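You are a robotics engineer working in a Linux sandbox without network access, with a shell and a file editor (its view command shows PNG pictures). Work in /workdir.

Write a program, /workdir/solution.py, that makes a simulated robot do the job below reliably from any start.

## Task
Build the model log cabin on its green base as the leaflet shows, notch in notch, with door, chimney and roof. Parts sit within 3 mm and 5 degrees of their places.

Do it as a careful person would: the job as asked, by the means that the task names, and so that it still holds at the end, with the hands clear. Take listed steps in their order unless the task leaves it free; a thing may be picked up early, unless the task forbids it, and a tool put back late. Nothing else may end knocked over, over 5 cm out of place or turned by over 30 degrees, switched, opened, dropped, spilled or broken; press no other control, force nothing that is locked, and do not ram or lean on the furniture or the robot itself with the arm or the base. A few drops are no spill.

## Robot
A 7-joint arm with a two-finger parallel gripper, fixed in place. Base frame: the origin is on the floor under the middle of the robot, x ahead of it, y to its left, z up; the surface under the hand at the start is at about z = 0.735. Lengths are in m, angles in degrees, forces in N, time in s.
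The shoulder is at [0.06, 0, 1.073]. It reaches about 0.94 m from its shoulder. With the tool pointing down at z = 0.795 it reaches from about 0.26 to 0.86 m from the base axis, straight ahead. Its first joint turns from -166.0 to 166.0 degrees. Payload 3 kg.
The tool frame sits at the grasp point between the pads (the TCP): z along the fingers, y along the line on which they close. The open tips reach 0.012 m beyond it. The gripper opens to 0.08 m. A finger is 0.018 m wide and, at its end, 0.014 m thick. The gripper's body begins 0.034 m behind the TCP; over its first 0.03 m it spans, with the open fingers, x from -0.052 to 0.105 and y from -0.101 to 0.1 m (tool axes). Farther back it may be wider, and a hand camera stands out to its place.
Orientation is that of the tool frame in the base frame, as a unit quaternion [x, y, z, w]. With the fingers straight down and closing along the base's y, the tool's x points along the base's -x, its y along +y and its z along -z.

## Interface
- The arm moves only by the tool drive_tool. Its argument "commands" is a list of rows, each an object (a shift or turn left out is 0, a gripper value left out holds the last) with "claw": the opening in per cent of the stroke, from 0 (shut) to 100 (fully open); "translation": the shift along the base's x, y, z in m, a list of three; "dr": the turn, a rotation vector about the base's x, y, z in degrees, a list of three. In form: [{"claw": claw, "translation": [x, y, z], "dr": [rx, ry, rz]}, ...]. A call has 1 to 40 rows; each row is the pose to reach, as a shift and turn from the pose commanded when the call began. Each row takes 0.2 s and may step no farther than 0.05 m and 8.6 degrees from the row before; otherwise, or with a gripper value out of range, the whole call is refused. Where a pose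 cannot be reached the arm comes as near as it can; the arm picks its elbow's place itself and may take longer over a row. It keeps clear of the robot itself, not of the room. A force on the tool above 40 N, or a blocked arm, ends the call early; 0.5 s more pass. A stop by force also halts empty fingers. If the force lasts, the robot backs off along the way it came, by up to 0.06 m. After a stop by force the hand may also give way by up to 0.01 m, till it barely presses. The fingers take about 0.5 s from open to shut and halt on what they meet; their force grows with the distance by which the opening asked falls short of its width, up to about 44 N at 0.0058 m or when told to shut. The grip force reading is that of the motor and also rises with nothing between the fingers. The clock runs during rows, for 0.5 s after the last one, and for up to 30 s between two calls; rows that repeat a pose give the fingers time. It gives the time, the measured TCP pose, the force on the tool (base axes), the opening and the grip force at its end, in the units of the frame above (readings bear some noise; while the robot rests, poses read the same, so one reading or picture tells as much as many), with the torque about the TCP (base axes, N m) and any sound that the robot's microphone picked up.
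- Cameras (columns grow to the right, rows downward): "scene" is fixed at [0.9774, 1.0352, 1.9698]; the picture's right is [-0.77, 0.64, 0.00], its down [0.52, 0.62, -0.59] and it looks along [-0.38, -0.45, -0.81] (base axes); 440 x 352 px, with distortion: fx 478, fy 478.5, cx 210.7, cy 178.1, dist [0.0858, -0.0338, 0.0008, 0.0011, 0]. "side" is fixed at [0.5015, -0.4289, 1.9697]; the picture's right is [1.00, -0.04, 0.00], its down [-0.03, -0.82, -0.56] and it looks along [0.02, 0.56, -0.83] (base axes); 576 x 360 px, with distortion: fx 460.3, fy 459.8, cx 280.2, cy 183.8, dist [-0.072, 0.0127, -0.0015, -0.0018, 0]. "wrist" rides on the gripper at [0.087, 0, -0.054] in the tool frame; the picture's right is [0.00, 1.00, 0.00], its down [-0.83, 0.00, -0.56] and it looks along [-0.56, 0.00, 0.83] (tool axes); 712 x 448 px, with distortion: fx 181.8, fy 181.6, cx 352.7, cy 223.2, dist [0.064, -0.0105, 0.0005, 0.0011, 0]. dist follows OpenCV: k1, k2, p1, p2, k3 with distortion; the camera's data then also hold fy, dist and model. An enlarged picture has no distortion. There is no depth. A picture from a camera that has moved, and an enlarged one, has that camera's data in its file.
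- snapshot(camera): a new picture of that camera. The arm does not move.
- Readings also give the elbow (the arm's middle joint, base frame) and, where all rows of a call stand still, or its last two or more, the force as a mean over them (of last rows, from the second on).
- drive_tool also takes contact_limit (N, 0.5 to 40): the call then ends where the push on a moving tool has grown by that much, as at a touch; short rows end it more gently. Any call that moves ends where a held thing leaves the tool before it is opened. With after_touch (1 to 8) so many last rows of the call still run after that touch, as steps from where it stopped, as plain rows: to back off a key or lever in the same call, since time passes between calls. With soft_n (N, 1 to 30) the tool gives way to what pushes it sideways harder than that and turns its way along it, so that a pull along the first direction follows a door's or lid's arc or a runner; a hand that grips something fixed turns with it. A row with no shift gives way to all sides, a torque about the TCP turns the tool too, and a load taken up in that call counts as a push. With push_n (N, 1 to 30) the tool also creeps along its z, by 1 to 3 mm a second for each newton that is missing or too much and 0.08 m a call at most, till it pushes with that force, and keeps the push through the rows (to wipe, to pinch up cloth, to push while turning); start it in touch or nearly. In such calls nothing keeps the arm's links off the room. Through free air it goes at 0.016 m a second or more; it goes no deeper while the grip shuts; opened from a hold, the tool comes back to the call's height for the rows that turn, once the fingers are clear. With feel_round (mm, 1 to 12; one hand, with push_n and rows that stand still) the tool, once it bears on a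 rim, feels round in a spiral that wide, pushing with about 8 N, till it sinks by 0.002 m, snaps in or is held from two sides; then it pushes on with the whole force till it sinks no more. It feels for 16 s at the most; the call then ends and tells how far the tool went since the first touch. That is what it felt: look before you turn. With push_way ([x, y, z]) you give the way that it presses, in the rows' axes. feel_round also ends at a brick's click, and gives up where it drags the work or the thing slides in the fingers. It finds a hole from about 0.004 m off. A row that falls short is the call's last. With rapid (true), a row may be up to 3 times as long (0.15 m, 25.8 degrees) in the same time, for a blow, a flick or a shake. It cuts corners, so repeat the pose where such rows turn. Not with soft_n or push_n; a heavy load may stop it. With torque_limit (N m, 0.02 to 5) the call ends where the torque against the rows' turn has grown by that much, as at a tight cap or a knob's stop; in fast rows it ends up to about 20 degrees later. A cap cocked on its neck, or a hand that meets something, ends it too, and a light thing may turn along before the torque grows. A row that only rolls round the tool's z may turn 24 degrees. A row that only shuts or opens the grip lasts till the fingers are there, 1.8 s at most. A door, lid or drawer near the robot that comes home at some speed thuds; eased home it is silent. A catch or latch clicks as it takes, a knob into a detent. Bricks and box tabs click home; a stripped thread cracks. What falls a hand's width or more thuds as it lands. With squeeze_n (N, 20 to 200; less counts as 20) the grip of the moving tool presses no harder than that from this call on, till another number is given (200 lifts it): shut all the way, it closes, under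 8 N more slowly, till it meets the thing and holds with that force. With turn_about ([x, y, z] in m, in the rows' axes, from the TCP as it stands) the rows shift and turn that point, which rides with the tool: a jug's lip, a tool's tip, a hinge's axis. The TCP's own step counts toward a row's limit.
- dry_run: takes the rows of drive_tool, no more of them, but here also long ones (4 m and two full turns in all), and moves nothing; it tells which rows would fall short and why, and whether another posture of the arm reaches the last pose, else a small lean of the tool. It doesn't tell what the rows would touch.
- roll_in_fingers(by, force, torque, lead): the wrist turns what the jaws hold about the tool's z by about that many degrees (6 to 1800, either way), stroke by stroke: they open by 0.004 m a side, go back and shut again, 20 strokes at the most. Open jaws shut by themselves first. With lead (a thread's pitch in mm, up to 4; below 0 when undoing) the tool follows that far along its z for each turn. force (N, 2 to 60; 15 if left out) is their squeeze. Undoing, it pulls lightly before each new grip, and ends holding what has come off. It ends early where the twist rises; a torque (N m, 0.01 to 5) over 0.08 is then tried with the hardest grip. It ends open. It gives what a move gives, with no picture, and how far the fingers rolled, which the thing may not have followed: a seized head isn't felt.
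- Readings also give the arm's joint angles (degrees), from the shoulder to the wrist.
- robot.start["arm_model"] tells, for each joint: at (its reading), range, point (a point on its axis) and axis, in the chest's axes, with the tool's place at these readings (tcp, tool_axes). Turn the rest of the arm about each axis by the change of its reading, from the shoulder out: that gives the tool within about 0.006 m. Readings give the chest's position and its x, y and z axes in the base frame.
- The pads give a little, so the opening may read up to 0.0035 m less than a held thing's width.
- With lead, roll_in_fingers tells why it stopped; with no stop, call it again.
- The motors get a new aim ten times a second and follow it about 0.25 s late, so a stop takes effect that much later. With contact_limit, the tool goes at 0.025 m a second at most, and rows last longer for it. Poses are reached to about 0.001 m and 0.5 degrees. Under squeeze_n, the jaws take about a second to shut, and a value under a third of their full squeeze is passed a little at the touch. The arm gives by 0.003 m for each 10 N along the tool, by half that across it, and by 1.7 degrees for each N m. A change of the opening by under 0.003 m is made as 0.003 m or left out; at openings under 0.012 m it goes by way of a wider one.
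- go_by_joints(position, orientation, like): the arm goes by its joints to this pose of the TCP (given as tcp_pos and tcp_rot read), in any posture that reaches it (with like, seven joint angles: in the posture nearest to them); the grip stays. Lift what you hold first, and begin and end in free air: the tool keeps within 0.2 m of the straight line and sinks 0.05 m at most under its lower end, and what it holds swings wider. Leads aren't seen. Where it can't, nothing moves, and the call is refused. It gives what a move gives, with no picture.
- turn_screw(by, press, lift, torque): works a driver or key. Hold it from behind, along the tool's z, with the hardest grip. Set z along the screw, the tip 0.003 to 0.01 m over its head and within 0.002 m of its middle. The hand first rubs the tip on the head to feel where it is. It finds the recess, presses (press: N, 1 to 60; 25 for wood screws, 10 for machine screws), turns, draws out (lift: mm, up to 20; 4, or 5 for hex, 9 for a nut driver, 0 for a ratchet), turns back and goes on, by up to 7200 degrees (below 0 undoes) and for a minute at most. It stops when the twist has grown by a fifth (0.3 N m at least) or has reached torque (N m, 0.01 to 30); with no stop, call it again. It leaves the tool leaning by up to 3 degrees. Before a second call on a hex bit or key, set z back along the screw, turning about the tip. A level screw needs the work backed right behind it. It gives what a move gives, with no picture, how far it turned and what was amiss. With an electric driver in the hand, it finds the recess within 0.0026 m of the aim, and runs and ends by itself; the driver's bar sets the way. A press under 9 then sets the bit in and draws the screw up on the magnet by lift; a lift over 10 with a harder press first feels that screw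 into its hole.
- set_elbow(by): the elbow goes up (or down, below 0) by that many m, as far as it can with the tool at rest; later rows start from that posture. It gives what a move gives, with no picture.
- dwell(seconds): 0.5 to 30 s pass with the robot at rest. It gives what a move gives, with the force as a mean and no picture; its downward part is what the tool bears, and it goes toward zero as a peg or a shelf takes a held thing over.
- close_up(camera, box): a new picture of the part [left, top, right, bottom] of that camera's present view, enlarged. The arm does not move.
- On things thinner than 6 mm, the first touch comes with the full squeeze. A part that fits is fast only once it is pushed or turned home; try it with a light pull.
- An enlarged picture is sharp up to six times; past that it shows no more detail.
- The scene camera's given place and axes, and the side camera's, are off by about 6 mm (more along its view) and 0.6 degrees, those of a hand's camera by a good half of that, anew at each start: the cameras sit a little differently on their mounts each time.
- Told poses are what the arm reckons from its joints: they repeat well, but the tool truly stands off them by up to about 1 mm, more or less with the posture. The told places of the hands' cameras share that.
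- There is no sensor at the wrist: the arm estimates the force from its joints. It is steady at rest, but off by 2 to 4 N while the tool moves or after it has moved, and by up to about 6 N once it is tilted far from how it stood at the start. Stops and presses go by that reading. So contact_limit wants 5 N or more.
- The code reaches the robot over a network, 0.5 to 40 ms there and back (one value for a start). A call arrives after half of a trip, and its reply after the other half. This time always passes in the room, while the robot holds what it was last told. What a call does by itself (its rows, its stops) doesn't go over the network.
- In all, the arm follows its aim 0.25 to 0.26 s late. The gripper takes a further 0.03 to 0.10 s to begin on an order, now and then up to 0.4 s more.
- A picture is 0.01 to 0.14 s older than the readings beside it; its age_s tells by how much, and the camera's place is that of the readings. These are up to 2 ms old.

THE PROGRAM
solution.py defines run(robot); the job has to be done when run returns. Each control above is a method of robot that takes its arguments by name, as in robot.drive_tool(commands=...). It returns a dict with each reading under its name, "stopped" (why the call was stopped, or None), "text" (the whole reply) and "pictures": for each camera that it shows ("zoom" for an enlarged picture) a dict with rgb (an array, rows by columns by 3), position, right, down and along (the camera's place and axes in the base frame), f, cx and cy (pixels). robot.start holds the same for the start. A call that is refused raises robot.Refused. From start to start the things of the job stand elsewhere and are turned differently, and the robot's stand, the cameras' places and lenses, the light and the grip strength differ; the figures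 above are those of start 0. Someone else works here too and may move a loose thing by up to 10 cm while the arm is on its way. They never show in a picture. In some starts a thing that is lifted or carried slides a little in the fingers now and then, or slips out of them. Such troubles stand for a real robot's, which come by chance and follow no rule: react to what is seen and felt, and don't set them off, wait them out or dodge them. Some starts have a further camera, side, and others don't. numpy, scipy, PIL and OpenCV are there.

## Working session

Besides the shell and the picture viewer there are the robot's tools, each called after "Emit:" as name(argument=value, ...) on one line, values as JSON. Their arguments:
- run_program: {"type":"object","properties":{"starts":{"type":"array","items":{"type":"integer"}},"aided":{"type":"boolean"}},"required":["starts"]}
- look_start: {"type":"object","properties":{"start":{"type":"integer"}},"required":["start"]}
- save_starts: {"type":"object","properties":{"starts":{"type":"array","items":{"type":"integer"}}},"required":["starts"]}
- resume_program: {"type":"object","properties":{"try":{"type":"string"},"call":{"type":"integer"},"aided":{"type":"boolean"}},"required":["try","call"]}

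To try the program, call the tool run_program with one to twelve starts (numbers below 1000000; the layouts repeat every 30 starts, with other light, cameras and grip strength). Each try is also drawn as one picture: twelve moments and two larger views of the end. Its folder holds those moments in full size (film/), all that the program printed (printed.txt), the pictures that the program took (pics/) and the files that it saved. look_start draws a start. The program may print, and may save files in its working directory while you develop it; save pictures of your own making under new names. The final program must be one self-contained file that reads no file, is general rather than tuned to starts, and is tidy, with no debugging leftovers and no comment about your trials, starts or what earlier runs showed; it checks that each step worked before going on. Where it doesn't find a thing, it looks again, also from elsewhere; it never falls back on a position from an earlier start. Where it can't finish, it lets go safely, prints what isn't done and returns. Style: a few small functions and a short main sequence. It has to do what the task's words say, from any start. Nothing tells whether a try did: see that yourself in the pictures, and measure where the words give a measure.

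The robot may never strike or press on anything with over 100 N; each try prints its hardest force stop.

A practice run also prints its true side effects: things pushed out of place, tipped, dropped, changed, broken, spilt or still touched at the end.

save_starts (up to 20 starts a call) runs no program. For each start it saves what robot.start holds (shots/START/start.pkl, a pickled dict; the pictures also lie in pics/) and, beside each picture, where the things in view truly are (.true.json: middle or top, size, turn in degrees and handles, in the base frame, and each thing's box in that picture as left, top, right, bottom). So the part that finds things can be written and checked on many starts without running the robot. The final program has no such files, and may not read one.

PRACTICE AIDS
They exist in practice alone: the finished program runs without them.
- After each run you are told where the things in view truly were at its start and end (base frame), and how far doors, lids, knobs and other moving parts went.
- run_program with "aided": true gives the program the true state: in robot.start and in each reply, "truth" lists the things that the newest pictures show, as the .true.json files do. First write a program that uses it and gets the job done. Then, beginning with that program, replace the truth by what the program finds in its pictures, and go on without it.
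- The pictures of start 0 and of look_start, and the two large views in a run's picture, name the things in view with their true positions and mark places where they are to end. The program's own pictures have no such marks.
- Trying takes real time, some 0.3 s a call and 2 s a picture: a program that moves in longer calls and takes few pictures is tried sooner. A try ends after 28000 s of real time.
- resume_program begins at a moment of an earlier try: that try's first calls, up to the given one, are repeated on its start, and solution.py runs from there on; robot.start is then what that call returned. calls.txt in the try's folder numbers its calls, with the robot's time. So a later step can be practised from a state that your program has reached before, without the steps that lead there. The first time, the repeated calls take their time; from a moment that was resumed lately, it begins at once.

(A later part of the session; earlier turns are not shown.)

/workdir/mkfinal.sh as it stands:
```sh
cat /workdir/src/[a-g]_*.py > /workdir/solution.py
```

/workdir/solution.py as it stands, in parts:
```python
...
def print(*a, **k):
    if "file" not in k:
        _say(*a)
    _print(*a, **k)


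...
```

```bash
cd /workdir && cat src/g_job.py
```

```text
# ---------------------------------------------------------------- Finding the things

def yaw_of(T):
    return np.degrees(np.arctan2(T[1, 0], T[0, 0]))


def patch(middle, half, top=27):
    """The corners of the space over a patch of the table, given by its frame and its sizes in mm."""
    return apply(middle, block((-half[0], half[0]), (-half[1], half[1]), (0, top)))


def base_candidates(view, ground, half):
    found = search(view, ground, half, [(BASE, [pose(z=yaw) for yaw in range(0, 360, 3)], 3)])
    return [T for _, _, T in found]


def find_base(arm):
    """Finds the base in the scene camera, or else in a sweep of the hand, and checks it from above."""
    level = pose((0, 0, SURFACE - TABLE * MM))
    arm.move(pose((0, 0, max(0, level[2, 3] + HIGH - arm.T[2, 3]))) @ arm.T)
    height, width = arm.robot.start["pictures"]["scene"]["rgb"].shape[:2]
    scene = View(arm.robot.close_up(camera="scene", box=[0, 0, width - 1, height - 1])["pictures"]["zoom"])
    places = [T @ shift(y=-90) @ CROSSWISE for T in base_candidates(scene, level @ shift(x=400), (0.5, 0.8))]
    for place in places + [level @ pose(z=heading) @ shift(x=450) for heading in (45, 0, -45, 90, -90)]:
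        with contextlib.suppress(Trouble):
            overlook(arm, Site(level), place[:3, 3], HIGH, yaw_of(place))
            view = arm.look(patch(place @ shift(x=90, z=TABLE), (250, 300)))
            guesses = base_candidates(view, place @ shift(x=90), (0.22, 0.25))
            score, base = match(BASE, guesses or [place], view, (), [6], (0.05, 0.05, 0.02, 1e-4, 1e-4, 0.5))
            if score > 0.3:
                return base
    raise Trouble("the base is not in sight")


def survey_views(arm, site, y=-90, turned=90):
    """Views of the whole table in patches, each with its frame and its half sizes."""
    views = []
    for x, wide in ((-340, 280), (350, 280), (0, 170)):
        overlook(arm, site, (site.table @ shift(x, y, -TABLE))[:3, 3], HIGH, yaw_of(site.table) + turned)
        for row, half in ((-110, (wide, 145)), (120, (280, 150))):
            middle = site.table @ shift(x, row)
            views.append((arm.look(patch(middle, np.add(half, 25), 90 if x or row < 0 else 290)), middle, half))
    return views


def find_fixtures(site, views):
    """Finds the mat and the leaflet."""
    def best(shape, guesses, doubt, least, name):
        fits = [fit(shape, T, views, doubt * MM, [(BASE, site.base)], LEVEL) for T in guesses]
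        score, T = max([(0, None), *[(likeness(shape, T, views), T) for T in fits]], key=lambda found: found[0])
        if score < least:
            raise Trouble(f"the {name} is not in sight")
        return T

    around = [(0, 0)] if site.fixtures else itertools.product(range(-90, 91, 45), range(-100, 101, 25))
    mat = best(MAT, [site.table @ shift(12 + x, y - 49) for x, y in around], 14, 0.1, "mat")
    poses = [pose(z=yaw) for yaw in np.arange(-24, 25, 1.5)]
    found = search(views[-1], mat @ shift(-12, 219), (0.25, 0.12), [(LEAFLET, poses, 8)])
    site.fixtures = [(MAT, mat), (EASEL, best(LEAFLET, [T for _, _, T in found], 6, 0.3, "leaflet"))]


def white_balance(site, views):
    """The gains for red, green and blue that give the mat its usual grey."""
    points = apply(site.mat, np.random.default_rng(0).uniform((-0.43, -0.14, 0.009), (0.43, 0.14, 0.009), (600, 3)))
    colours = np.vstack([sample(view.raw, view.project(points)[0][None])[0, view.holds(points)] for view in views])
    gains = (1.03, 1, 0.84) / np.median(colours, axis=0)
    return gains / gains.min()


def base_view(arm, site, yaw):
    travel(arm, site, site.base @ shift(13, -30, 170) @ pose(y=180, z=yaw) @ shift(x=-30))
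    return arm.look(apply(site.base, BASE.corners))


def gauge(arm, site, views):
    """Calibrates the hand camera, and these views of it, on the base."""
    views = [*views, *[base_view(arm, site, yaw) for yaw in (0, 180, 90)]]
    arm.mount, site.base = calibrate(site.base, views)
    if min(likeness(BASE, site.base, [view]) for view in views[-5:]) < 0.35:
        raise Trouble("the base has not stayed in its place")


def level(arm, site):
    """Corrects the camera's place along the upright tool, and with it all heights, by how it sees the fingertips."""
    tips = fingertips(arm.gap)
    guesses = [arm.T @ shift(z=z) for z in range(-15, 16, 3)]
    view = arm.look(np.vstack([apply(T, tips.corners) for T in guesses]))
    view.screens.clear()
    score, seen = match(tips, guesses, view, (), [2], PLUMB)
    if score < 0.12:
        raise Trouble("the fingertips are not in sight")
    rise = pose((0, 0, (arm.T - seen)[2, 3]))
    arm.mount = inv(rise @ arm.eye) @ arm.eye @ arm.mount
    site.shift_all(rise)


def set_up(arm):
    """Finds the base, calibrates the hand camera on it and finds everything else."""
    arm.mount = np.eye(4)
    site = Site(find_base(arm))
    patches = survey_views(arm, site)
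    views = [view for view, _, _ in patches]
    find_fixtures(site, views)
    arm.tint = white_balance(site, views)
    for view in views:
        view.develop(arm.tint)
    gauge(arm, site, views)
    find_fixtures(site, views)
    for found in patches[:-1]:
        site.study(*found)
    confirm(arm, site)
    if site.missing():
        survey(arm, site, 1)
    level(arm, site)
    return site


def survey(arm, site, attempt):
    """Searches the whole table anew, at each attempt from elsewhere, and the cabin too if parts are still missing."""
    patches = survey_views(arm, site, *[(-90, 90), (-40, 0), (-40, 180)][attempt % 3])
    site.forget(lambda part: not site.on_base(part))
    for found in patches[:-1]:
        site.study(*found)
    confirm(arm, site)
    for x in (0, -280, 280):
        if site.missing():
            look_around(arm, site, (site.base @ shift(x))[:3, 3], 170, 90 * (attempt % 4))


def look_around(arm, site, point, half=150, turned=0):
    """Looks closely at the table round a point, and replaces what was known of the parts there."""
    heading = np.degrees(np.arctan2(*(point - arm.shoulder)[1::-1]))
    middle = pose((*point[:2], site.floor), z=yaw_of(site.base))
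    overlook(arm, site, (middle @ shift(z=-TABLE))[:3, 3], 0.11 + half * MM, heading + turned)
    view = arm.look(patch(middle, (half + 70, half + 70), 70))
    site.forget(lambda part: np.all(abs(apply(inv(middle) @ part[1], part[0].middle)[:2]) < (half - 10) * MM)
                and likeness(*part, [view], site.fixed) < 0.5)
    site.study(view, middle, (half, half))
    if half > 60:
        site.weed()
        site.rummage(view, middle, (half, half))


def confirm(arm, site):
    """Takes a closer look at the parts that were seen only poorly."""
    visited = []
    for _ in range(8):
        places = [part[1][:3, 3] for score, part in site.sightings if score < 0.52 and site.holds(part)]
        places = [place for place in places if all(norm(place - other) > 0.04 for other in visited)]
        if not places:
            break
        visited.append(places[0])
        site.forget(lambda part: norm(part[1][:3, 3] - places[0]) < 0.02)
        with contextlib.suppress(Trouble):
            look_around(arm, site, places[0], 60)
    site.weed()


# ---------------------------------------------------------------- Building

def sight(arm, site, part):
    """Measures a loose part from where the hand is. Gives the part."""
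    shape, T = part
    view = arm.look(apply(T, shape.corners))
    score, seen = measure(shape, alike(shape, T), view, site.things(part))
    site.forget(lambda other: other is part)
    if score < 0.4 or not site.plausible(shape, seen):
        raise Trouble(f"the {NAMES[shape]} is not where it was")
    return site.note(score + 0.3, shape, seen)


def measure_load(arm, view):
    """Measures how the part lies in the fingers, between which it may have turned. A panel's shaded side shows little paint."""
    shape, held = arm.load
    score, T = measure(shape, [arm.T @ held], view, ())
    if score < 0.45:
        turned = measure(shape, [arm.T @ pose(y=angle) @ held for angle in sorted(range(-45, 46, 3), key=abs)], view, ())
        score, T = turned if turned[0] > score + 0.08 else (score, T)
    if score < (0.15 if shape is PANEL else 0.35):
        raise Trouble(f"the {NAMES[shape]} does not show in the fingers")
    arm.load = shape, inv(arm.T) @ T


def measure_cabin(site, view, parts):
    """Measures where the cabin stands, in a view that these parts hide some of. Where it should show well
    and does not, it is sought round about. Parts that have left their seats count as not built."""
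    shape = cabin(site.built)
    score, base = match(shape, [site.base], view, parts, [2], STEADY)
    if score < 0.33 and len(view.visible(shape, base, parts)) > 400:
        found = search(view, site.base, (0.12, 0.12), [(shape, [pose(z=yaw) for yaw in range(-30, 31, 2)], 4)])
        score, base = match(shape, [site.base, *[T for _, _, T in found]], view, parts, (2, 6), STEADY)
        if score < 0.25:
            raise Trouble("the cabin does not show where it stood")
    site.base = base
    seated = site.seated
    gone = [step for step, part in zip(site.built, seated)
            if site.vanished(part, view, [(BASE, base), *seated, *site.loose, *parts])]
    if gone:
        site.built = tuple(step for step in site.built if step not in gone)
        raise Trouble(f"the {NAMES[STEPS[gone[0]][0]]} has left its seat", base[:3, 3])


def check_neighbours(arm, site, part):
    """Makes sure that the parts round one that is to be taken still lie where they were."""
    others = site.neighbours(part, 0.07)
    if others:
        view = arm.look(np.vstack([apply(T, shape.corners) for shape, T in others]))
        for shape, T in [other for other in others if site.vanished(other, view, site.things())]:
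            raise Trouble(f"a {NAMES[shape]} has moved", T[:3, 3])


def lift(arm, site):
    """Lifts the part in the hand, after drawing it low toward the mat's middle line, where it cannot roll or topple off."""
    def way(across, inward):
        over = pose(site.mat[:3, :2] @ (across, -np.sign(y) * inward)) @ arm.T
        return [shift(z=skim) @ arm.T, shift(z=skim) @ over, shift(z=LIFT) @ over]

    def rows(poses):
        return [T for leg in itertools.pairwise(poses) for T in straight(*leg, 0.012)]

    def free(poses):
        return all(has_room(arm, site, T, 4 * MM) for T in rows(poses)) and all(
            handy(joints := arm.solve(T), T) and arm_clear(arm, site, joints, site.things()) for T in poses[1:])

    shape, T = arm.load[0], arm.T @ arm.load[1]
    x, y = site.spot((shape, T)) if shape is not PANEL and not site.on_base((shape, T)) else (0, 0)
    skim = max(16 if shape is DOOR else 9, 16 - (apply(T, shape.corners)[:, 2].min() - site.floor) / MM)
    shifts = [(across, inward) for across in np.arange(-4, 5) * 0.04 for inward in np.arange(abs(y) - 0.03, 0.005, -0.015)
              if abs(across) < 3 * inward and abs(x + across) <= max(abs(x), 0.36)]
    ways = (way(*by) for by in sorted(shifts, key=lambda by: abs(by[0]) / 4 - by[1]))
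    if stopped := arm.drive(rows([arm.T, *next(filter(free, ways), [shift(z=LIFT) @ arm.T])])):
        raise Trouble(stopped)


def turn_first(arm, site, tool):
    """Turns a log on the spot if that leaves it crosswise, in which way it cannot roll to the table's edge."""
    turned = pose((arm.T - tool)[:3, 3]) @ tool
    if arm.load[0] in LOGS and abs((inv(site.mat) @ turned @ arm.load[1])[1, 0]) > 0.7:
        joints = arm.solve(turned)
        if handy(joints, turned) and crossing(arm, site, arm.joints, joints, 10 * MM):
            travel(arm, site, turned)


def take(arm, site, plan, seat):
    """Picks up a part, after a look at it from just above. Leaves it where it turns out to be seated or not grippable."""
    shape = plan.part[0]
    for _ in range(4):
        arm.open(plan.gap)
        travel(arm, site, plan.tool @ shift(z=-HOVER))
        part = sight(arm, site, plan.part)
        tool = part[1] @ inv(plan.part[1]) @ plan.tool
        if seat is not None and site.fills(part, seat):
            return
        if near(tool, plan.tool, 8, 5) and opening(arm, site, tool, [plan.gap], site.things(part), [part], MM):
            break
        if not (plan := choose_part(arm, site, [part], seat)):
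            site.setbacks += 1
            return
    else:
        raise Trouble(f"the {NAMES[shape]} does not stay put")
    if not site.setbacks:
        check_neighbours(arm, site, part)
    arm.move(tool @ shift(z=-35))
    arm.move(tool, contact_limit=10)
    site.forget(lambda other: other is part)
    site.origin = tool
    arm.grip(shape, inv(plan.grip), plan.width)
    lift(arm, site)
    measure_load(arm, arm.look(apply(arm.T @ arm.load[1], shape.corners)))


def line_up(arm, site, seat):
    """Brings the part in the hand just over the best pose for it, by sight of the part and the cabin.
    Gives that pose in the cabin's frame, and the gap with which to let go."""
    shape, gap = arm.load[0], None
    for _ in range(5):
        if not gap:
            goal = inv(site.base) @ choose_goal(arm, site, seat)
            turn_first(arm, site, site.base @ goal @ inv(arm.load[1]))
        travel(arm, site, shift(z=25) @ site.base @ goal @ inv(arm.load[1]))
        view = arm.look(np.vstack([apply(arm.T @ arm.load[1], shape.corners), apply(site.base, BASE.corners)]))
        if site.on_base((shape, site.base @ goal)):
            measure_cabin(site, view, [(shape, arm.T @ arm.load[1])])
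        measure_load(arm, view)
        above, gap = shift(z=25) @ site.base @ goal @ inv(arm.load[1]), release_gap(arm, site, site.base @ goal)
        if gap and near(arm.T, above, 3, 5 if shape in LOGS else 2):
            arm.move(above)
            return goal, gap
    raise Trouble(f"the {NAMES[shape]} does not hold still in the fingers")


def lower(arm, tool):
    """Lowers the part in the hand by feel. Where it catches on the edge of a notch, it is tried a little to either side.
    The ridge pole is always worked to and fro, since it can hang up at one end without being felt."""
    def height():
        return (arm.T - tool)[2, 3] / MM

    def tap(step):
        up, over = shift(z=max(height(), 0) + 1.3), pose((tool @ held)[:3, 0] * step * MM) @ arm.T
        arm.drive([up @ arm.T, up @ arm.T, up @ over, up @ over, over])

    shape, held = arm.load
    if not all(arm.reach(shift(z=6) @ tool, contact_limit=7) for _ in range(2)):
        arm.reach(shift(z=0.5) @ tool, stride=0.002, contact_limit=6)
    if height() < 5 and (height() > 1.5 or shape is RIDGE):
        for _ in range(2):
            arm.reach(shift(z=6) @ tool)
        arm.reach(tool, stride=0.002)
        for step in itertools.takewhile(lambda _: height() > 1.2, (0.7, -1.4, 2.1, -2.8, 3.5, -4.2)):
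            tap(step)
        for step in (0.7, -1.4, 2.1, -2.8, 1.4) if shape is RIDGE else ():
            tap(step)
    if height() > 3:
        raise Trouble(f"the {NAMES[shape]} does not go down")


def set_down(arm, site, seat):
    """Lowers the part in the hand into the seat, or else on to the mat, lets it go and looks where it lies."""
    shape, (goal, gap) = arm.load[0], line_up(arm, site, seat)
    lower(arm, site.base @ goal @ inv(arm.load[1]))
    arm.open(gap)
    arm.move(arm.T @ shift(z=-HOVER))
    if shape is PANEL and abs(goal[2, 0]) > 0.5:
        look_around(arm, site, (site.base @ goal)[:3, 3])
        return
    view = arm.look(np.vstack([apply(site.base @ goal, shape.corners), apply(site.base, BASE.corners)]))
    if site.on_base((shape, site.base @ goal)):
        measure_cabin(site, view, [(shape, site.base @ goal)])
    score, T = measure(shape, alike(shape, site.base @ goal), view, site.fixed)
    if score < 0.4:
        raise Trouble(f"the {NAMES[shape]} is not where it was let go")
    site.note(score + 0.3, shape, T)


def put_back(arm, site):
    """Lowers the part in the hand by feel to where it was taken from, and lets it go."""
    travel(arm, site, shift(z=LIFT) @ site.origin)
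    arm.reach(site.origin, stride=0.004, contact_limit=6)
    arm.open(arm.wide)


def check_seat(arm, site):
    """Looks closely whether a missing part lies in the seat that is to be filled next."""
    shape, seat = STEPS[site.to_do[0]]
    if shape in site.missing():
        T = site.base @ seat
        overlook(arm, site, apply(T, shape.middle), 0.075, yaw_of(T))
        score, T = measure(shape, [T], arm.look(apply(T, shape.corners)), site.fixed)
        if score > 0.4 and site.plausible(shape, T):
            site.note(score + 0.3, shape, T)


def recover(arm, site, place):
    """Backs off after a failed step, and at every other one puts the part back. With an empty hand it looks
    at the place or under the hand, and at the cabin."""
    arm.reach(arm.T)
    if arm.load:
        arm.reach(shift(z=LIFT if arm.T[2, 3] < site.floor + 0.25 else 0) @ arm.T)
        if site.setbacks % 2 == 0:
            put_back(arm, site)
    if not arm.load:
        point = arm.T[:3, 3] if place is None else place
        if arm.T[2, 3] < site.floor + 0.2:
            arm.open(arm.wide)
            arm.reach(arm.T @ shift(z=-HOVER))
        for half in (150, 80)[:1 + (place is not None)]:
            look_around(arm, site, point, half)
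        confirm(arm, site)
        check_seat(arm, site)
        if site.missing():
            survey(arm, site, site.setbacks)
        overlook(arm, site, (site.base @ shift(y=-60))[:3, 3], 0.26, yaw_of(site.base) + 90)
        measure_cabin(site, arm.look(patch(site.base, (200, 160), 130)), site.loose)


def in_the_way(site, shape, seat):
    """The loose parts that lie on the base or that the cabin hems in once this seat is filled, and gables that have
    toppled off the mat. The ridge pole needs room to be drawn on to the mat as well."""
    def hinders(part):
        y = site.spot(part)[1]
        drawn_in = part[0], pose(site.mat[:3, 1] * max(0, -0.11 - y) * (part[0] is RIDGE)) @ part[1]
        return site.on_base(part) and part[0] is not shape or hemmed_in(drawn_in, walls) or part[0] is GABLE and y > MAT.high[1]

    walls = [*site.seated, (shape, site.base @ seat)]
    return list(filter(hinders, site.loose))


def choose_move(arm, site, shape, seat, attempt):
    """The plan to take a part that is in the way, else one for the seat, else one that may hem that in."""
    wanted = site.parts(shape)
    first = in_the_way(site, shape, seat) if attempt < 3 else []
    last = [part for part in site.neighbours(wanted[0], 0.11) if part[0] is not shape] if site.setbacks else []
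    for parts in [*[[part] for part in first], wanted, *[[part] for part in last]]:
        if plan := choose_part(arm, site, parts, seat if parts[0][0] is shape else None):
            return plan
    raise Trouble(f"no {NAMES[shape]} can be gripped", wanted[attempt % len(wanted)][1][:3, 3])


def advance(arm, site, shape, seat, attempt):
    """Makes one move toward filling a seat: clears a part out of the way, or brings one nearer to the seat."""
    if not arm.load:
        if not site.parts(shape) or attempt % 5 == 4:
            survey(arm, site, attempt)
        if not site.parts(shape):
            raise Trouble(f"no {NAMES[shape]} is in sight")
        plan = choose_move(arm, site, shape, seat, attempt)
        take(arm, site, plan, seat if plan.part[0] is shape else None)
    if arm.load:
        set_down(arm, site, seat if arm.load[0] is shape else None)


def work(arm, site, shape, seat, attempt):
    """Makes a move toward filling a seat, and recovers from it if it goes wrong."""
    try:
        advance(arm, site, shape, seat, attempt)
    except Trouble as trouble:
        print(f"Trying again: {trouble}")
        site.setbacks += 1
        with contextlib.suppress(Trouble):
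            recover(arm, site, trouble.place)


def build(arm, site):
    """Works at the leaflet's first open step till its part is seen in its seat, and so on to the last."""
    attempts = collections.Counter()
    while site.to_do:
        step = site.to_do[0]
        shape, seat = STEPS[step]
        if any(site.fills(part, seat) for part in site.parts(shape)):
            site.built, site.setbacks = (*site.built, step), 0
            site.forget(lambda part: site.fills(part, seat))
        elif attempts[step] < 14:
            work(arm, site, shape, seat, attempts[step])
            attempts[step] += 1
            site.setbacks = max(site.setbacks, attempts[step] - 4)
        else:
            raise Trouble(f"the {NAMES[shape]} could not be seated, so the steps from there on are left")


def withdraw(arm, site):
    """Puts back what the hand still holds and lifts the hand clear."""
    with contextlib.suppress(Trouble):
        if arm.load:
            put_back(arm, site)
    with contextlib.suppress(Trouble):
        arm.reach(arm.T @ shift(z=-HOVER))


def persist(action, *arguments):
    """Tries an action up to three times."""
    for _ in range(2):
        try:
            return action(*arguments)
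        except Trouble as trouble:
            print(f"Trying again: {trouble}")
    return action(*arguments)


def run(robot):
    arm, site = Arm(robot), None
    try:
        site = persist(set_up, arm)
        build(arm, site)
    except Trouble as trouble:
        print(f"Not done: {trouble}")
    finally:
        withdraw(arm, site)
```

```bash
cd /workdir && sh mkfinal.sh && python -c "import solution; print(solution.run)" && wc -l solution.py && grep -n -i -E "open\(|pickle|truth|debug|imwrite|start [0-9]|run 0" solution.py | head; head -40 solution.py; cp solution.py old/solution_final_a.py
```

```text
<function run at 0x7f49786f2ac0>
1736 solution.py
726:    def open(self, gap):
1517:        arm.open(plan.gap)
1590:    arm.open(gap)
1608:    arm.open(arm.wide)
1633:            arm.open(arm.wide)
"""Builds the model log cabin.

Every thing is known as a solid model. The hand camera finds the models by their edges and colours. Each part
is then gripped in a way that is free of collisions at both ends, measured in the hand over its place,
lowered by feel, let go and checked.
"""
import collections
import contextlib
import copy
import functools
import itertools

import cv2
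import numpy as np
from scipy.spatial import ConvexHull, cKDTree
from scipy.spatial.transform import Rotation

MM = 0.001
inv = np.linalg.inv
norm = np.linalg.norm


# ---------------------------------------------------------------- Poses and solids

def pose(at=(0, 0, 0), x=0.0, y=0.0, z=0.0):
    """A 4x4 pose: turned about x, then y, then z (degrees), and put at a point."""
    T = np.eye(4)
    T[:3, :3] = Rotation.from_euler("xyz", [x, y, z], degrees=True).as_matrix()
    T[:3, 3] = at
    return T


def shift(x=0.0, y=0.0, z=0.0):
    """A shift in mm, as a pose."""
    T = np.eye(4)
    T[:3, 3] = x * MM, y * MM, z * MM
    return T


def nudge(step):
```

Emit:
run_program(starts=[243,244,245,246,247,248,249,250,251,252,253,254])

```text
start 243: the program ran to its end; ended at 706 s after 445 calls; force stops 0; side effects: none; picture: runs/065_start243/film.png
truly, at the start (base frame, m): model cabin base middle [0.528, 0.063, 0.759], turned -90.0 degrees; long toy log middle [0.358, 0.305, 0.756], turned -90.0 degrees; long toy log middle [0.408, 0.305, 0.756], turned -90.0 degrees; short toy log middle [0.358, -0.175, 0.756], turned -90.0 degrees; short toy log middle [0.408, -0.175, 0.756], turned -90.0 degrees; long toy log middle [0.458, 0.305, 0.756], turned -90.0 degrees; long toy log middle [0.508, 0.305, 0.756], turned -90.0 degrees; short toy log middle [0.458, -0.175, 0.756], turned -90.0 degrees; short toy log middle [0.508, -0.175, 0.756], turned -90.0 degrees; long toy log middle [0.558, 0.305, 0.756], turned -90.0 degrees; long toy log middle [0.608, 0.305, 0.756], turned -90.0 degrees; toy gable middle [0.558, -0.175, 0.775], turned -90.0 degrees; toy roof panel middle [0.374, 0.511, 0.752], turned 83.0 degrees; toy gable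 middle [0.608, -0.175, 0.775], turned -90.0 degrees; toy roof panel middle [0.426, -0.379, 0.753], turned 25.0 degrees; toy ridge pole middle [0.345, 0.097, 0.752], turned -139.0 degrees
truly, at the end (base frame, m): model cabin base middle [0.528, 0.063, 0.759], turned -90.0 degrees; long toy log middle [0.573, 0.077, 0.799], turned -90.0 degrees; long toy log middle [0.483, 0.077, 0.774], turned -90.0 degrees; short toy log middle [0.528, 0.137, 0.811], turned -180.0 degrees; short toy log middle [0.528, 0.137, 0.786], turned -180.0 degrees; long toy log middle [0.573, 0.077, 0.774], turned -90.0 degrees; long toy log middle [0.483, 0.077, 0.799], turned -90.0 degrees; short toy log middle [0.527, 0.017, 0.811], turned 180.0 degrees; short toy log middle [0.529, 0.017, 0.786], turned -180.0 degrees; long toy log middle [0.573, 0.076, 0.823], turned -90.0 degrees; long toy log middle [0.484, 0.076, 0.823], turned -90.0 degrees; toy gable middle [0.528, 0.016, 0.855], turned -180.0 degrees; toy roof panel middle [0.481, 0.077, 0.872], turned 90.0 degrees; toy gable middle [0.528, 0.137, 0.855], turned -180.0 degrees; toy roof panel middle [0.575, 0.076, 0.872], turned 90.0 degrees; toy ridge pole middle [0.528, 0.077, 0.883], turned -90.0 degrees
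Trying again: the long log is not where it was

start 244: the program ran to its end; ended at 1076 s after 611 calls; force stops 0; side effects: none; picture: runs/065_start244/film.png
truly, at the start (base frame, m): model cabin base middle [0.541, 0.418, 0.759], turned -45.0 degrees; long toy log middle [0.25, 0.469, 0.756], turned -45.0 degrees; long toy log middle [0.285, 0.504, 0.756], turned -45.0 degrees; short toy log middle [0.589, 0.129, 0.756], turned -45.0 degrees; short toy log middle [0.624, 0.165, 0.756], turned -45.0 degrees; long toy log middle [0.32, 0.54, 0.756], turned -45.0 degrees; long toy log middle [0.356, 0.575, 0.756], turned -45.0 degrees; short toy log middle [0.66, 0.2, 0.756], turned -45.0 degrees; short toy log middle [0.695, 0.235, 0.756], turned -45.0 degrees; long toy log middle [0.391, 0.61, 0.756], turned -45.0 degrees; long toy log middle [0.411, 0.749, 0.751], turned 165.0 degrees; toy gable middle [0.73, 0.271, 0.775], turned -45.0 degrees; toy roof panel middle [0.118, 0.674, 0.752], turned 110.0 degrees; toy gable middle [0.766, 0.306, 0.775], turned -45.0 degrees; toy roof panel middle [0.806, 0.077, 0.752], turned -50.0 degrees; toy ridge pole middle [0.366, 0.26, 0.743], turned -40.0 degrees
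truly, at the end (base frame, m): model cabin base middle [0.541, 0.418, 0.759], turned -45.0 degrees; long toy log middle [0.499, 0.396, 0.799], turned -45.0 degrees; long toy log middle [0.562, 0.46, 0.799], turned -45.0 degrees; short toy log middle [0.574, 0.386, 0.811], turned -135.0 degrees; short toy log middle [0.573, 0.386, 0.787], turned -135.0 degrees; long toy log middle [0.499, 0.396, 0.774], turned -45.0 degrees; long toy log middle [0.563, 0.46, 0.823], turned -45.0 degrees; short toy log middle [0.488, 0.471, 0.787], turned -135.0 degrees; short toy log middle [0.488, 0.471, 0.811], turned 45.0 degrees; long toy log middle [0.563, 0.46, 0.774], turned -45.0 degrees; long toy log middle [0.496, 0.784, 0.747], turned 67.0 degrees; toy gable middle [0.631, 0.185, 0.827], turned -102.0 degrees; toy roof panel middle [0.118, 0.674, 0.752], turned 110.0 degrees; toy gable middle [0.766, 0.306, 0.775], turned -45.0 degrees; toy roof panel middle [0.806, 0.077, 0.752], turned -50.0 degrees; toy ridge pole middle [0.236, 0.631, 0.752], turned -135.0 degrees
Trying again: the long log is not where it was
Trying again: the short log slipped out of the fingers
Trying again: no short log can be gripped
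Trying again: no long log can be gripped
Trying again: the fingers missed the long log
Trying again: the fingers missed the long log
Trying again: the fingers missed the long log
Trying again: the fingers missed the long log
Trying again: the fingers missed the long log
Trying again: the fingers missed the long log
Trying again: the fingers missed the long log
Trying again: no long log can be gripped
Trying again: no long log can be gripped
Trying again: no long log can be gripped
Trying again: no long log can be gripped
Trying again: no long log can be gripped
Not done: the long log could not be seated, so the steps from there on are left

start 245: the program ran to its end; ended at 759 s after 502 calls; force stops 0; side effects: none; picture: runs/065_start245/film.png
truly, at the start (base frame, m): model cabin base middle [0.399, 0.489, 0.759], turned -45.0 degrees; long toy log middle [0.108, 0.54, 0.756], turned -45.0 degrees; long toy log middle [0.143, 0.575, 0.756], turned -45.0 degrees; short toy log middle [0.448, 0.2, 0.756], turned -45.0 degrees; short toy log middle [0.483, 0.236, 0.756], turned -45.0 degrees; long toy log middle [0.179, 0.61, 0.756], turned -45.0 degrees; long toy log middle [0.214, 0.646, 0.756], turned -45.0 degrees; short toy log middle [0.518, 0.271, 0.756], turned -45.0 degrees; short toy log middle [0.554, 0.306, 0.756], turned -45.0 degrees; long toy log middle [0.249, 0.681, 0.756], turned -45.0 degrees; long toy log middle [0.294, 0.828, 0.751], turned -173.0 degrees; toy gable middle [0.589, 0.342, 0.775], turned -45.0 degrees; toy roof panel middle [0.017, 0.751, 0.753], turned -125.0 degrees; toy gable middle [0.624, 0.377, 0.775], turned -45.0 degrees; toy roof panel middle [0.666, 0.142, 0.752], turned 98.0 degrees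; toy ridge pole middle [0.211, 0.364, 0.743], turned -37.0 degrees
truly, at the end (base frame, m): model cabin base middle [0.399, 0.489, 0.759], turned -45.0 degrees; long toy log middle [0.358, 0.467, 0.799], turned -45.0 degrees; long toy log middle [0.422, 0.531, 0.799], turned -45.0 degrees; short toy log middle [0.347, 0.542, 0.811], turned -135.0 degrees; short toy log middle [0.433, 0.456, 0.811], turned -135.0 degrees; long toy log middle [0.358, 0.466, 0.774], turned -45.0 degrees; long toy log middle [0.358, 0.467, 0.823], turned -45.0 degrees; short toy log middle [0.433, 0.456, 0.786], turned -135.0 degrees; short toy log middle [0.347, 0.541, 0.786], turned -135.0 degrees; long toy log middle [0.422, 0.531, 0.823], turned -45.0 degrees; long toy log middle [0.422, 0.531, 0.774], turned 135.0 degrees; toy gable middle [0.433, 0.457, 0.855], turned -135.0 degrees; toy roof panel middle [0.357, 0.466, 0.872], turned 135.0 degrees; toy gable middle [0.348, 0.542, 0.855], turned -135.0 degrees; toy roof panel middle [0.423, 0.534, 0.872], turned 135.0 degrees; toy ridge pole middle [0.39, 0.5, 0.883], turned -45.0 degrees
Trying again: the long log slipped out of the fingers
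Trying again: a ridge pole has moved

start 246: the program ran to its end; ended at 854 s after 534 calls; force stops 0; side effects: none; picture: runs/065_start246/film.png
truly, at the start (base frame, m): model cabin base middle [0.47, 0.418, 0.759], turned -45.0 degrees; long toy log middle [0.169, 0.4, 0.747], turned 134.0 degrees; long toy log middle [0.214, 0.504, 0.756], turned -45.0 degrees; short toy log middle [0.518, 0.13, 0.756], turned -45.0 degrees; short toy log middle [0.554, 0.165, 0.756], turned -45.0 degrees; long toy log middle [0.25, 0.54, 0.756], turned -45.0 degrees; long toy log middle [0.285, 0.575, 0.756], turned -45.0 degrees; short toy log middle [0.589, 0.2, 0.756], turned -45.0 degrees; short toy log middle [0.624, 0.236, 0.756], turned -45.0 degrees; long toy log middle [0.32, 0.61, 0.756], turned -45.0 degrees; long toy log middle [0.363, 0.728, 0.752], turned 83.0 degrees; toy gable middle [0.66, 0.271, 0.775], turned -45.0 degrees; toy roof panel middle [0.094, 0.72, 0.752], turned -175.0 degrees; toy gable middle [0.695, 0.306, 0.775], turned -45.0 degrees; toy roof panel middle [0.711, 0.04, 0.752], turned -91.0 degrees; toy ridge pole middle [0.291, 0.351, 0.752], turned -39.0 degrees
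truly, at the end (base frame, m): model cabin base middle [0.47, 0.418, 0.759], turned -45.0 degrees; long toy log middle [0.493, 0.461, 0.823], turned 135.0 degrees; long toy log middle [0.492, 0.46, 0.799], turned -45.0 degrees; short toy log middle [0.418, 0.471, 0.811], turned -135.0 degrees; short toy log middle [0.418, 0.47, 0.786], turned -135.0 degrees; long toy log middle [0.429, 0.396, 0.774], turned -45.0 degrees; long toy log middle [0.428, 0.396, 0.799], turned -45.0 degrees; short toy log middle [0.503, 0.386, 0.811], turned -135.0 degrees; short toy log middle [0.503, 0.387, 0.786], turned -135.0 degrees; long toy log middle [0.428, 0.397, 0.823], turned -45.0 degrees; long toy log middle [0.492, 0.46, 0.774], turned 135.0 degrees; toy gable middle [0.418, 0.47, 0.855], turned 45.0 degrees; toy roof panel middle [0.494, 0.461, 0.872], turned 135.0 degrees; toy gable middle [0.503, 0.386, 0.855], turned -135.0 degrees; toy roof panel middle [0.427, 0.395, 0.872], turned -45.0 degrees; toy ridge pole middle [0.461, 0.428, 0.883], turned -45.0 degrees
Trying again: the long log slipped out of the fingers
Trying again: the long log slipped out of the fingers
Trying again: the gable slipped out of the fingers

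start 247: the program ran to its end; ended at 680 s after 452 calls; force stops 0; side effects: none; picture: runs/065_start247/film.png
truly, at the start (base frame, m): model cabin base middle [0.367, 0.447, 0.759], turned -45.0 degrees; long toy log middle [-0.038, 0.775, 0.747], turned 53.0 degrees; long toy log middle [0.111, 0.533, 0.756], turned -45.0 degrees; short toy log middle [0.416, 0.159, 0.756], turned -45.0 degrees; short toy log middle [0.451, 0.194, 0.756], turned -45.0 degrees; long toy log middle [0.146, 0.568, 0.756], turned -45.0 degrees; long toy log middle [0.182, 0.604, 0.756], turned -45.0 degrees; short toy log middle [0.486, 0.229, 0.756], turned -45.0 degrees; short toy log middle [0.522, 0.265, 0.756], turned -45.0 degrees; long toy log middle [0.217, 0.639, 0.756], turned -45.0 degrees; long toy log middle [0.261, 0.772, 0.752], turned 3.0 degrees; toy gable middle [0.557, 0.3, 0.775], turned -45.0 degrees; toy roof panel middle [0.022, 0.659, 0.756], turned 45.0 degrees; toy gable middle [0.592, 0.336, 0.775], turned -45.0 degrees; toy roof panel middle [0.544, 0.066, 0.756], turned -117.0 degrees; toy ridge pole middle [0.253, 0.335, 0.752], turned -45.0 degrees
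truly, at the end (base frame, m): model cabin base middle [0.367, 0.447, 0.759], turned -45.0 degrees; long toy log middle [0.326, 0.425, 0.774], turned -44.0 degrees; long toy log middle [0.326, 0.425, 0.799], turned -45.0 degrees; short toy log middle [0.315, 0.5, 0.811], turned -135.0 degrees; short toy log middle [0.4, 0.415, 0.811], turned -135.0 degrees; long toy log middle [0.389, 0.49, 0.799], turned -45.0 degrees; long toy log middle [0.389, 0.489, 0.823], turned -45.0 degrees; short toy log middle [0.315, 0.5, 0.786], turned -135.0 degrees; short toy log middle [0.4, 0.415, 0.786], turned -135.0 degrees; long toy log middle [0.326, 0.425, 0.823], turned -45.0 degrees; long toy log middle [0.39, 0.489, 0.774], turned -45.0 degrees; toy gable middle [0.4, 0.415, 0.855], turned -135.0 degrees; toy roof panel middle [0.391, 0.491, 0.872], turned -45.0 degrees; toy gable middle [0.315, 0.5, 0.855], turned -135.0 degrees; toy roof panel middle [0.324, 0.424, 0.872], turned -45.0 degrees; toy ridge pole middle [0.357, 0.457, 0.883], turned -45.0 degrees

start 248: the program ran to its end; ended at 795 s after 528 calls; force stops 0; side effects: none; picture: runs/065_start248/film.png
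truly, at the start (base frame, m): model cabin base middle [0.404, 0.41, 0.759], turned -45.0 degrees; long toy log middle [0.113, 0.46, 0.756], turned -45.0 degrees; long toy log middle [0.148, 0.496, 0.756], turned -45.0 degrees; short toy log middle [0.452, 0.121, 0.756], turned -45.0 degrees; short toy log middle [0.488, 0.156, 0.756], turned -45.0 degrees; long toy log middle [0.184, 0.531, 0.756], turned -45.0 degrees; long toy log middle [0.143, 0.669, 0.756], turned 148.0 degrees; short toy log middle [0.523, 0.192, 0.756], turned -45.0 degrees; short toy log middle [0.558, 0.227, 0.756], turned -45.0 degrees; long toy log middle [0.28, 0.785, 0.747], turned 119.0 degrees; long toy log middle [0.29, 0.637, 0.756], turned -45.0 degrees; toy gable middle [0.594, 0.263, 0.775], turned -45.0 degrees; toy roof panel middle [0.01, 0.619, 0.756], turned -136.0 degrees; toy gable middle [0.629, 0.298, 0.775], turned -45.0 degrees; toy roof panel middle [0.62, 0.055, 0.756], turned 11.0 degrees; toy ridge pole middle [0.234, 0.307, 0.752], turned 111.0 degrees
truly, at the end (base frame, m): model cabin base middle [0.404, 0.41, 0.759], turned -45.0 degrees; long toy log middle [0.426, 0.452, 0.799], turned -45.0 degrees; long toy log middle [0.362, 0.388, 0.774], turned -45.0 degrees; short toy log middle [0.351, 0.462, 0.811], turned -135.0 degrees; short toy log middle [0.437, 0.378, 0.811], turned -135.0 degrees; long toy log middle [0.426, 0.452, 0.774], turned -45.0 degrees; long toy log middle [0.362, 0.388, 0.799], turned 135.0 degrees; short toy log middle [0.352, 0.462, 0.786], turned -135.0 degrees; short toy log middle [0.437, 0.378, 0.786], turned -135.0 degrees; long toy log middle [0.362, 0.388, 0.823], turned 135.0 degrees; long toy log middle [0.426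, 0.452, 0.823], turned -45.0 degrees; toy gable middle [0.437, 0.378, 0.855], turned -135.0 degrees; toy roof panel middle [0.361, 0.387, 0.872], turned 135.0 degrees; toy gable middle [0.352, 0.463, 0.855], turned -135.0 degrees; toy roof panel middle [0.428, 0.454, 0.872], turned 135.0 degrees; toy ridge pole middle [0.394, 0.42, 0.883], turned 135.0 degrees
Trying again: the long log slipped out of the fingers
Trying again: the short log slipped out of the fingers
Trying again: the ridge pole slipped out of the fingers

start 249: the program ran to its end; ended at 771 s after 479 calls; force stops 0; side effects: none; picture: runs/065_start249/film.png
truly, at the start (base frame, m): model cabin base middle [0.505, 0.454, 0.759], turned -45.0 degrees; long toy log middle [0.214, 0.504, 0.756], turned -45.0 degrees; long toy log middle [0.25, 0.54, 0.756], turned -45.0 degrees; short toy log middle [0.554, 0.165, 0.756], turned -45.0 degrees; short toy log middle [0.589, 0.2, 0.756], turned -45.0 degrees; long toy log middle [0.285, 0.575, 0.756], turned -45.0 degrees; long toy log middle [0.32, 0.61, 0.756], turned -45.0 degrees; short toy log middle [0.624, 0.235, 0.756], turned -45.0 degrees; short toy log middle [0.66, 0.271, 0.756], turned -45.0 degrees; long toy log middle [0.356, 0.646, 0.756], turned -45.0 degrees; long toy log middle [0.417, 0.784, 0.751], turned 20.0 degrees; toy gable middle [0.695, 0.306, 0.775], turned -45.0 degrees; toy roof panel middle [0.065, 0.721, 0.748], turned -164.0 degrees; toy gable middle [0.73, 0.342, 0.775], turned -45.0 degrees; toy roof panel middle [0.69, 0.037, 0.753], turned -110.0 degrees; toy ridge pole middle [0.35, 0.374, 0.752], turned -13.0 degrees
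truly, at the end (base frame, m): model cabin base middle [0.505, 0.454, 0.759], turned -45.0 degrees; long toy log middle [0.464, 0.432, 0.799], turned -45.0 degrees; long toy log middle [0.528, 0.496, 0.799], turned -45.0 degrees; short toy log middle [0.453, 0.507, 0.811], turned -135.0 degrees; short toy log middle [0.539, 0.421, 0.811], turned -135.0 degrees; long toy log middle [0.464, 0.431, 0.774], turned -45.0 degrees; long toy log middle [0.528, 0.495, 0.823], turned -45.0 degrees; short toy log middle [0.453, 0.506, 0.786], turned -135.0 degrees; short toy log middle [0.538, 0.421, 0.786], turned -135.0 degrees; long toy log middle [0.464, 0.432, 0.823], turned -45.0 degrees; long toy log middle [0.528, 0.495, 0.774], turned -45.0 degrees; toy gable middle [0.538, 0.421, 0.855], turned -135.0 degrees; toy roof panel middle [0.529, 0.497, 0.872], turned 135.0 degrees; toy gable middle [0.453, 0.506, 0.855], turned -135.0 degrees; toy roof panel middle [0.463, 0.43, 0.872], turned -45.0 degrees; toy ridge pole middle [0.496, 0.463, 0.883], turned 135.0 degrees
Trying again: the ridge pole slipped out of the fingers

start 250: the program ran to its end; ended at 884 s after 571 calls; force stops 0; side effects: none; picture: runs/065_start250/film.png
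truly, at the start (base frame, m): model cabin base middle [0.47, 0.418, 0.759], turned -45.0 degrees; long toy log middle [0.142, 0.444, 0.747], turned -42.0 degrees; long toy log middle [0.214, 0.504, 0.756], turned -45.0 degrees; short toy log middle [0.518, 0.13, 0.756], turned -45.0 degrees; short toy log middle [0.554, 0.165, 0.756], turned -45.0 degrees; long toy log middle [0.25, 0.54, 0.756], turned -45.0 degrees; long toy log middle [0.285, 0.575, 0.756], turned -45.0 degrees; short toy log middle [0.589, 0.2, 0.756], turned -45.0 degrees; short toy log middle [0.624, 0.236, 0.756], turned -45.0 degrees; long toy log middle [0.32, 0.61, 0.756], turned -45.0 degrees; long toy log middle [0.287, 0.814, 0.747], turned 149.0 degrees; toy gable middle [0.686, 0.246, 0.775], turned 129.0 degrees; toy roof panel middle [0.125, 0.705, 0.752], turned -19.0 degrees; toy gable middle [0.695, 0.306, 0.775], turned -45.0 degrees; toy roof panel middle [0.71, 0.024, 0.752], turned -24.0 degrees; toy ridge pole middle [0.303, 0.323, 0.752], turned -22.0 degrees
truly, at the end (base frame, m): model cabin base middle [0.47, 0.418, 0.759], turned -45.0 degrees; long toy log middle [0.492, 0.461, 0.823], turned -45.0 degrees; long toy log middle [0.428, 0.397, 0.774], turned -45.0 degrees; short toy log middle [0.418, 0.471, 0.786], turned -135.0 degrees; short toy log middle [0.503, 0.386, 0.811], turned -135.0 degrees; long toy log middle [0.492, 0.46, 0.774], turned -45.0 degrees; long toy log middle [0.492, 0.46, 0.799], turned -45.0 degrees; short toy log middle [0.417, 0.471, 0.811], turned -135.0 degrees; short toy log middle [0.503, 0.386, 0.786], turned -135.0 degrees; long toy log middle [0.429, 0.396, 0.799], turned -45.0 degrees; long toy log middle [0.428, 0.397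, 0.823], turned -45.0 degrees; toy gable middle [0.503, 0.386, 0.855], turned 45.0 degrees; toy roof panel middle [0.427, 0.395, 0.872], turned -45.0 degrees; toy gable middle [0.418, 0.471, 0.855], turned -135.0 degrees; toy roof panel middle [0.494, 0.462, 0.872], turned 135.0 degrees; toy ridge pole middle [0.46, 0.428, 0.883], turned -45.0 degrees
Trying again: a short log has moved
Trying again: the long log slipped out of the fingers
Trying again: the short log slipped out of the fingers
Trying again: the short log slipped out of the fingers

start 251: the program ran to its end; ended at 641 s after 416 calls; force stops 0; side effects: none; picture: runs/065_start251/film.png
truly, at the start (base frame, m): model cabin base middle [0.505, 0.454, 0.759], turned -45.0 degrees; long toy log middle [0.214, 0.504, 0.756], turned -45.0 degrees; long toy log middle [0.25, 0.54, 0.756], turned -45.0 degrees; short toy log middle [0.554, 0.165, 0.756], turned -45.0 degrees; short toy log middle [0.589, 0.2, 0.756], turned -45.0 degrees; long toy log middle [0.285, 0.575, 0.756], turned -45.0 degrees; long toy log middle [0.32, 0.61, 0.756], turned -45.0 degrees; short toy log middle [0.624, 0.236, 0.756], turned -45.0 degrees; short toy log middle [0.66, 0.271, 0.756], turned -45.0 degrees; long toy log middle [0.356, 0.646, 0.756], turned -45.0 degrees; long toy log middle [0.436, 0.773, 0.751], turned 52.0 degrees; toy gable middle [0.695, 0.306, 0.775], turned -45.0 degrees; toy roof panel middle [0.108, 0.615, 0.753], turned 42.0 degrees; toy gable middle [0.73, 0.342, 0.775], turned -45.0 degrees; toy roof panel middle [0.686, 0.028, 0.752], turned -46.0 degrees; toy ridge pole middle [0.251, 0.395, 0.743], turned 129.0 degrees
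truly, at the end (base frame, m): model cabin base middle [0.505, 0.454, 0.759], turned -45.0 degrees; long toy log middle [0.464, 0.432, 0.799], turned -45.0 degrees; long toy log middle [0.528, 0.496, 0.799], turned -45.0 degrees; short toy log middle [0.453, 0.506, 0.811], turned -135.0 degrees; short toy log middle [0.454, 0.506, 0.786], turned -135.0 degrees; long toy log middle [0.464, 0.432, 0.774], turned -45.0 degrees; long toy log middle [0.527, 0.496, 0.823], turned -45.0 degrees; short toy log middle [0.538, 0.422, 0.811], turned -135.0 degrees; short toy log middle [0.538, 0.421, 0.786], turned -135.0 degrees; long toy log middle [0.463, 0.432, 0.823], turned -45.0 degrees; long toy log middle [0.527, 0.496, 0.774], turned 135.0 degrees; toy gable middle [0.538, 0.422, 0.855], turned -135.0 degrees; toy roof panel middle [0.529, 0.498, 0.872], turned 135.0 degrees; toy gable middle [0.453, 0.507, 0.855], turned -135.0 degrees; toy roof panel middle [0.463, 0.43, 0.872], turned 135.0 degrees; toy ridge pole middle [0.495, 0.464, 0.883], turned 135.0 degrees

start 252: the program ran to its end; ended at 726 s after 437 calls; force stops 0; side effects: none; picture: runs/065_start252/film.png
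truly, at the start (base frame, m): model cabin base middle [0.541, 0.489, 0.759], turned -45.0 degrees; long toy log middle [0.232, 0.489, 0.747], turned -48.0 degrees; long toy log middle [0.285, 0.575, 0.756], turned -45.0 degrees; short toy log middle [0.589, 0.2, 0.756], turned -45.0 degrees; short toy log middle [0.624, 0.235, 0.756], turned -45.0 degrees; long toy log middle [0.32, 0.61, 0.756], turned -45.0 degrees; long toy log middle [0.356, 0.646, 0.756], turned -45.0 degrees; short toy log middle [0.66, 0.271, 0.756], turned -45.0 degrees; short toy log middle [0.671, 0.329, 0.756], turned -45.0 degrees; long toy log middle [0.391, 0.681, 0.756], turned -45.0 degrees; long toy log middle [0.426, 0.716, 0.756], turned -45.0 degrees; toy gable middle [0.73, 0.342, 0.775], turned -45.0 degrees; toy roof panel middle [0.17, 0.786, 0.752], turned -63.0 degrees; toy gable middle [0.766, 0.377, 0.775], turned -45.0 degrees; toy roof panel middle [0.775, 0.12, 0.752], turned 117.0 degrees; toy ridge pole middle [0.381, 0.316, 0.743], turned 121.0 degrees
truly, at the end (base frame, m): model cabin base middle [0.541, 0.489, 0.759], turned -45.0 degrees; long toy log middle [0.499, 0.467, 0.799], turned -45.0 degrees; long toy log middle [0.5, 0.467, 0.774], turned -45.0 degrees; short toy log middle [0.489, 0.542, 0.811], turned -135.0 degrees; short toy log middle [0.573, 0.457, 0.811], turned -135.0 degrees; long toy log middle [0.563, 0.531, 0.774], turned -45.0 degrees; long toy log middle [0.563, 0.531, 0.799], turned -45.0 degrees; short toy log middle [0.574, 0.457, 0.786], turned -135.0 degrees; short toy log middle [0.488, 0.542, 0.786], turned -135.0 degrees; long toy log middle [0.563, 0.531, 0.823], turned -45.0 degrees; long toy log middle [0.499, 0.467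, 0.823], turned -45.0 degrees; toy gable middle [0.574, 0.455, 0.855], turned -135.0 degrees; toy roof panel middle [0.498, 0.465, 0.872], turned -45.0 degrees; toy gable middle [0.489, 0.54, 0.855], turned -135.0 degrees; toy roof panel middle [0.564, 0.532, 0.872], turned 135.0 degrees; toy ridge pole middle [0.531, 0.497, 0.883], turned 135.0 degrees
Trying again: no roof panel can be gripped

start 253: the program ran to its end; ended at 631 s after 423 calls; force stops 0; side effects: none; picture: runs/065_start253/film.png
truly, at the start (base frame, m): model cabin base middle [0.47, 0.489, 0.759], turned -45.0 degrees; long toy log middle [0.179, 0.54, 0.756], turned -45.0 degrees; long toy log middle [0.214, 0.575, 0.756], turned -45.0 degrees; short toy log middle [0.518, 0.2, 0.756], turned -45.0 degrees; short toy log middle [0.554, 0.235, 0.756], turned -45.0 degrees; long toy log middle [0.25, 0.61, 0.756], turned -45.0 degrees; long toy log middle [0.285, 0.646, 0.756], turned -45.0 degrees; short toy log middle [0.589, 0.271, 0.756], turned -45.0 degrees; short toy log middle [0.624, 0.306, 0.756], turned -45.0 degrees; long toy log middle [0.32, 0.681, 0.756], turned -45.0 degrees; long toy log middle [0.356, 0.716, 0.756], turned -45.0 degrees; toy gable middle [0.66, 0.342, 0.775], turned -45.0 degrees; toy roof panel middle [0.035, 0.708, 0.752], turned 95.0 degrees; toy gable middle [0.695, 0.377, 0.775], turned -45.0 degrees; toy roof panel middle [0.654, 0.063, 0.752], turned 120.0 degrees; toy ridge pole middle [0.356, 0.377, 0.752], turned -45.0 degrees
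truly, at the end (base frame, m): model cabin base middle [0.47, 0.489, 0.759], turned -45.0 degrees; long toy log middle [0.493, 0.531, 0.799], turned -45.0 degrees; long toy log middle [0.428, 0.467, 0.774], turned -45.0 degrees; short toy log middle [0.418, 0.542, 0.811], turned -135.0 degrees; short toy log middle [0.418, 0.542, 0.786], turned -135.0 degrees; long toy log middle [0.493, 0.531, 0.774], turned -45.0 degrees; long toy log middle [0.429, 0.467, 0.799], turned -45.0 degrees; short toy log middle [0.502, 0.456, 0.811], turned -135.0 degrees; short toy log middle [0.504, 0.456, 0.786], turned -135.0 degrees; long toy log middle [0.493, 0.531, 0.823], turned -45.0 degrees; long toy log middle [0.428, 0.468, 0.823], turned -45.0 degrees; toy gable middle [0.503, 0.457, 0.855], turned -135.0 degrees; toy roof panel middle [0.494, 0.533, 0.872], turned 135.0 degrees; toy gable middle [0.418, 0.542, 0.855], turned -135.0 degrees; toy roof panel middle [0.428, 0.466, 0.872], turned 135.0 degrees; toy ridge pole middle [0.461, 0.5, 0.883], turned -45.0 degrees

start 254: the program ran to its end; ended at 732 s after 479 calls; force stops 0; side effects: none; picture: runs/065_start254/film.png
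truly, at the start (base frame, m): model cabin base middle [0.541, 0.348, 0.759], turned -45.0 degrees; long toy log middle [0.206, 0.547, 0.756], turned 55.0 degrees; long toy log middle [0.285, 0.433, 0.756], turned -45.0 degrees; short toy log middle [0.578, 0.033, 0.756], turned 133.0 degrees; short toy log middle [0.624, 0.094, 0.756], turned -45.0 degrees; long toy log middle [0.32, 0.469, 0.756], turned -45.0 degrees; long toy log middle [0.356, 0.504, 0.756], turned -45.0 degrees; short toy log middle [0.661, 0.146, 0.756], turned -46.0 degrees; short toy log middle [0.695, 0.165, 0.756], turned -45.0 degrees; long toy log middle [0.391, 0.54, 0.756], turned -45.0 degrees; long toy log middle [0.352, 0.779, 0.747], turned 135.0 degrees; toy gable middle [0.73, 0.2, 0.775], turned -45.0 degrees; toy roof panel middle [0.133, 0.67, 0.748], turned -173.0 degrees; toy gable middle [0.766, 0.235, 0.775], turned -45.0 degrees; toy roof panel middle [0.753, -0.045, 0.752], turned 97.0 degrees; toy ridge pole middle [0.409, 0.221, 0.752], turned -58.0 degrees
truly, at the end (base frame, m): model cabin base middle [0.541, 0.348, 0.759], turned -45.0 degrees; long toy log middle [0.5, 0.325, 0.774], turned 135.0 degrees; long toy log middle [0.563, 0.39, 0.799], turned -45.0 degrees; short toy log middle [0.573, 0.315, 0.786], turned 45.0 degrees; short toy log middle [0.574, 0.316, 0.811], turned -135.0 degrees; long toy log middle [0.563, 0.39, 0.774], turned -45.0 degrees; long toy log middle [0.499, 0.326, 0.799], turned -45.0 degrees; short toy log middle [0.489, 0.4, 0.811], turned -135.0 degrees; short toy log middle [0.49, 0.4, 0.786], turned 45.0 degrees; long toy log middle [0.563, 0.39, 0.823], turned -45.0 degrees; long toy log middle [0.499, 0.326, 0.823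], turned -45.0 degrees; toy gable middle [0.573, 0.315, 0.855], turned -135.0 degrees; toy roof panel middle [0.564, 0.391, 0.872], turned 135.0 degrees; toy gable middle [0.489, 0.4, 0.855], turned -135.0 degrees; toy roof panel middle [0.498, 0.324, 0.872], turned 135.0 degrees; toy ridge pole middle [0.53, 0.358, 0.883], turned -45.0 degrees
```

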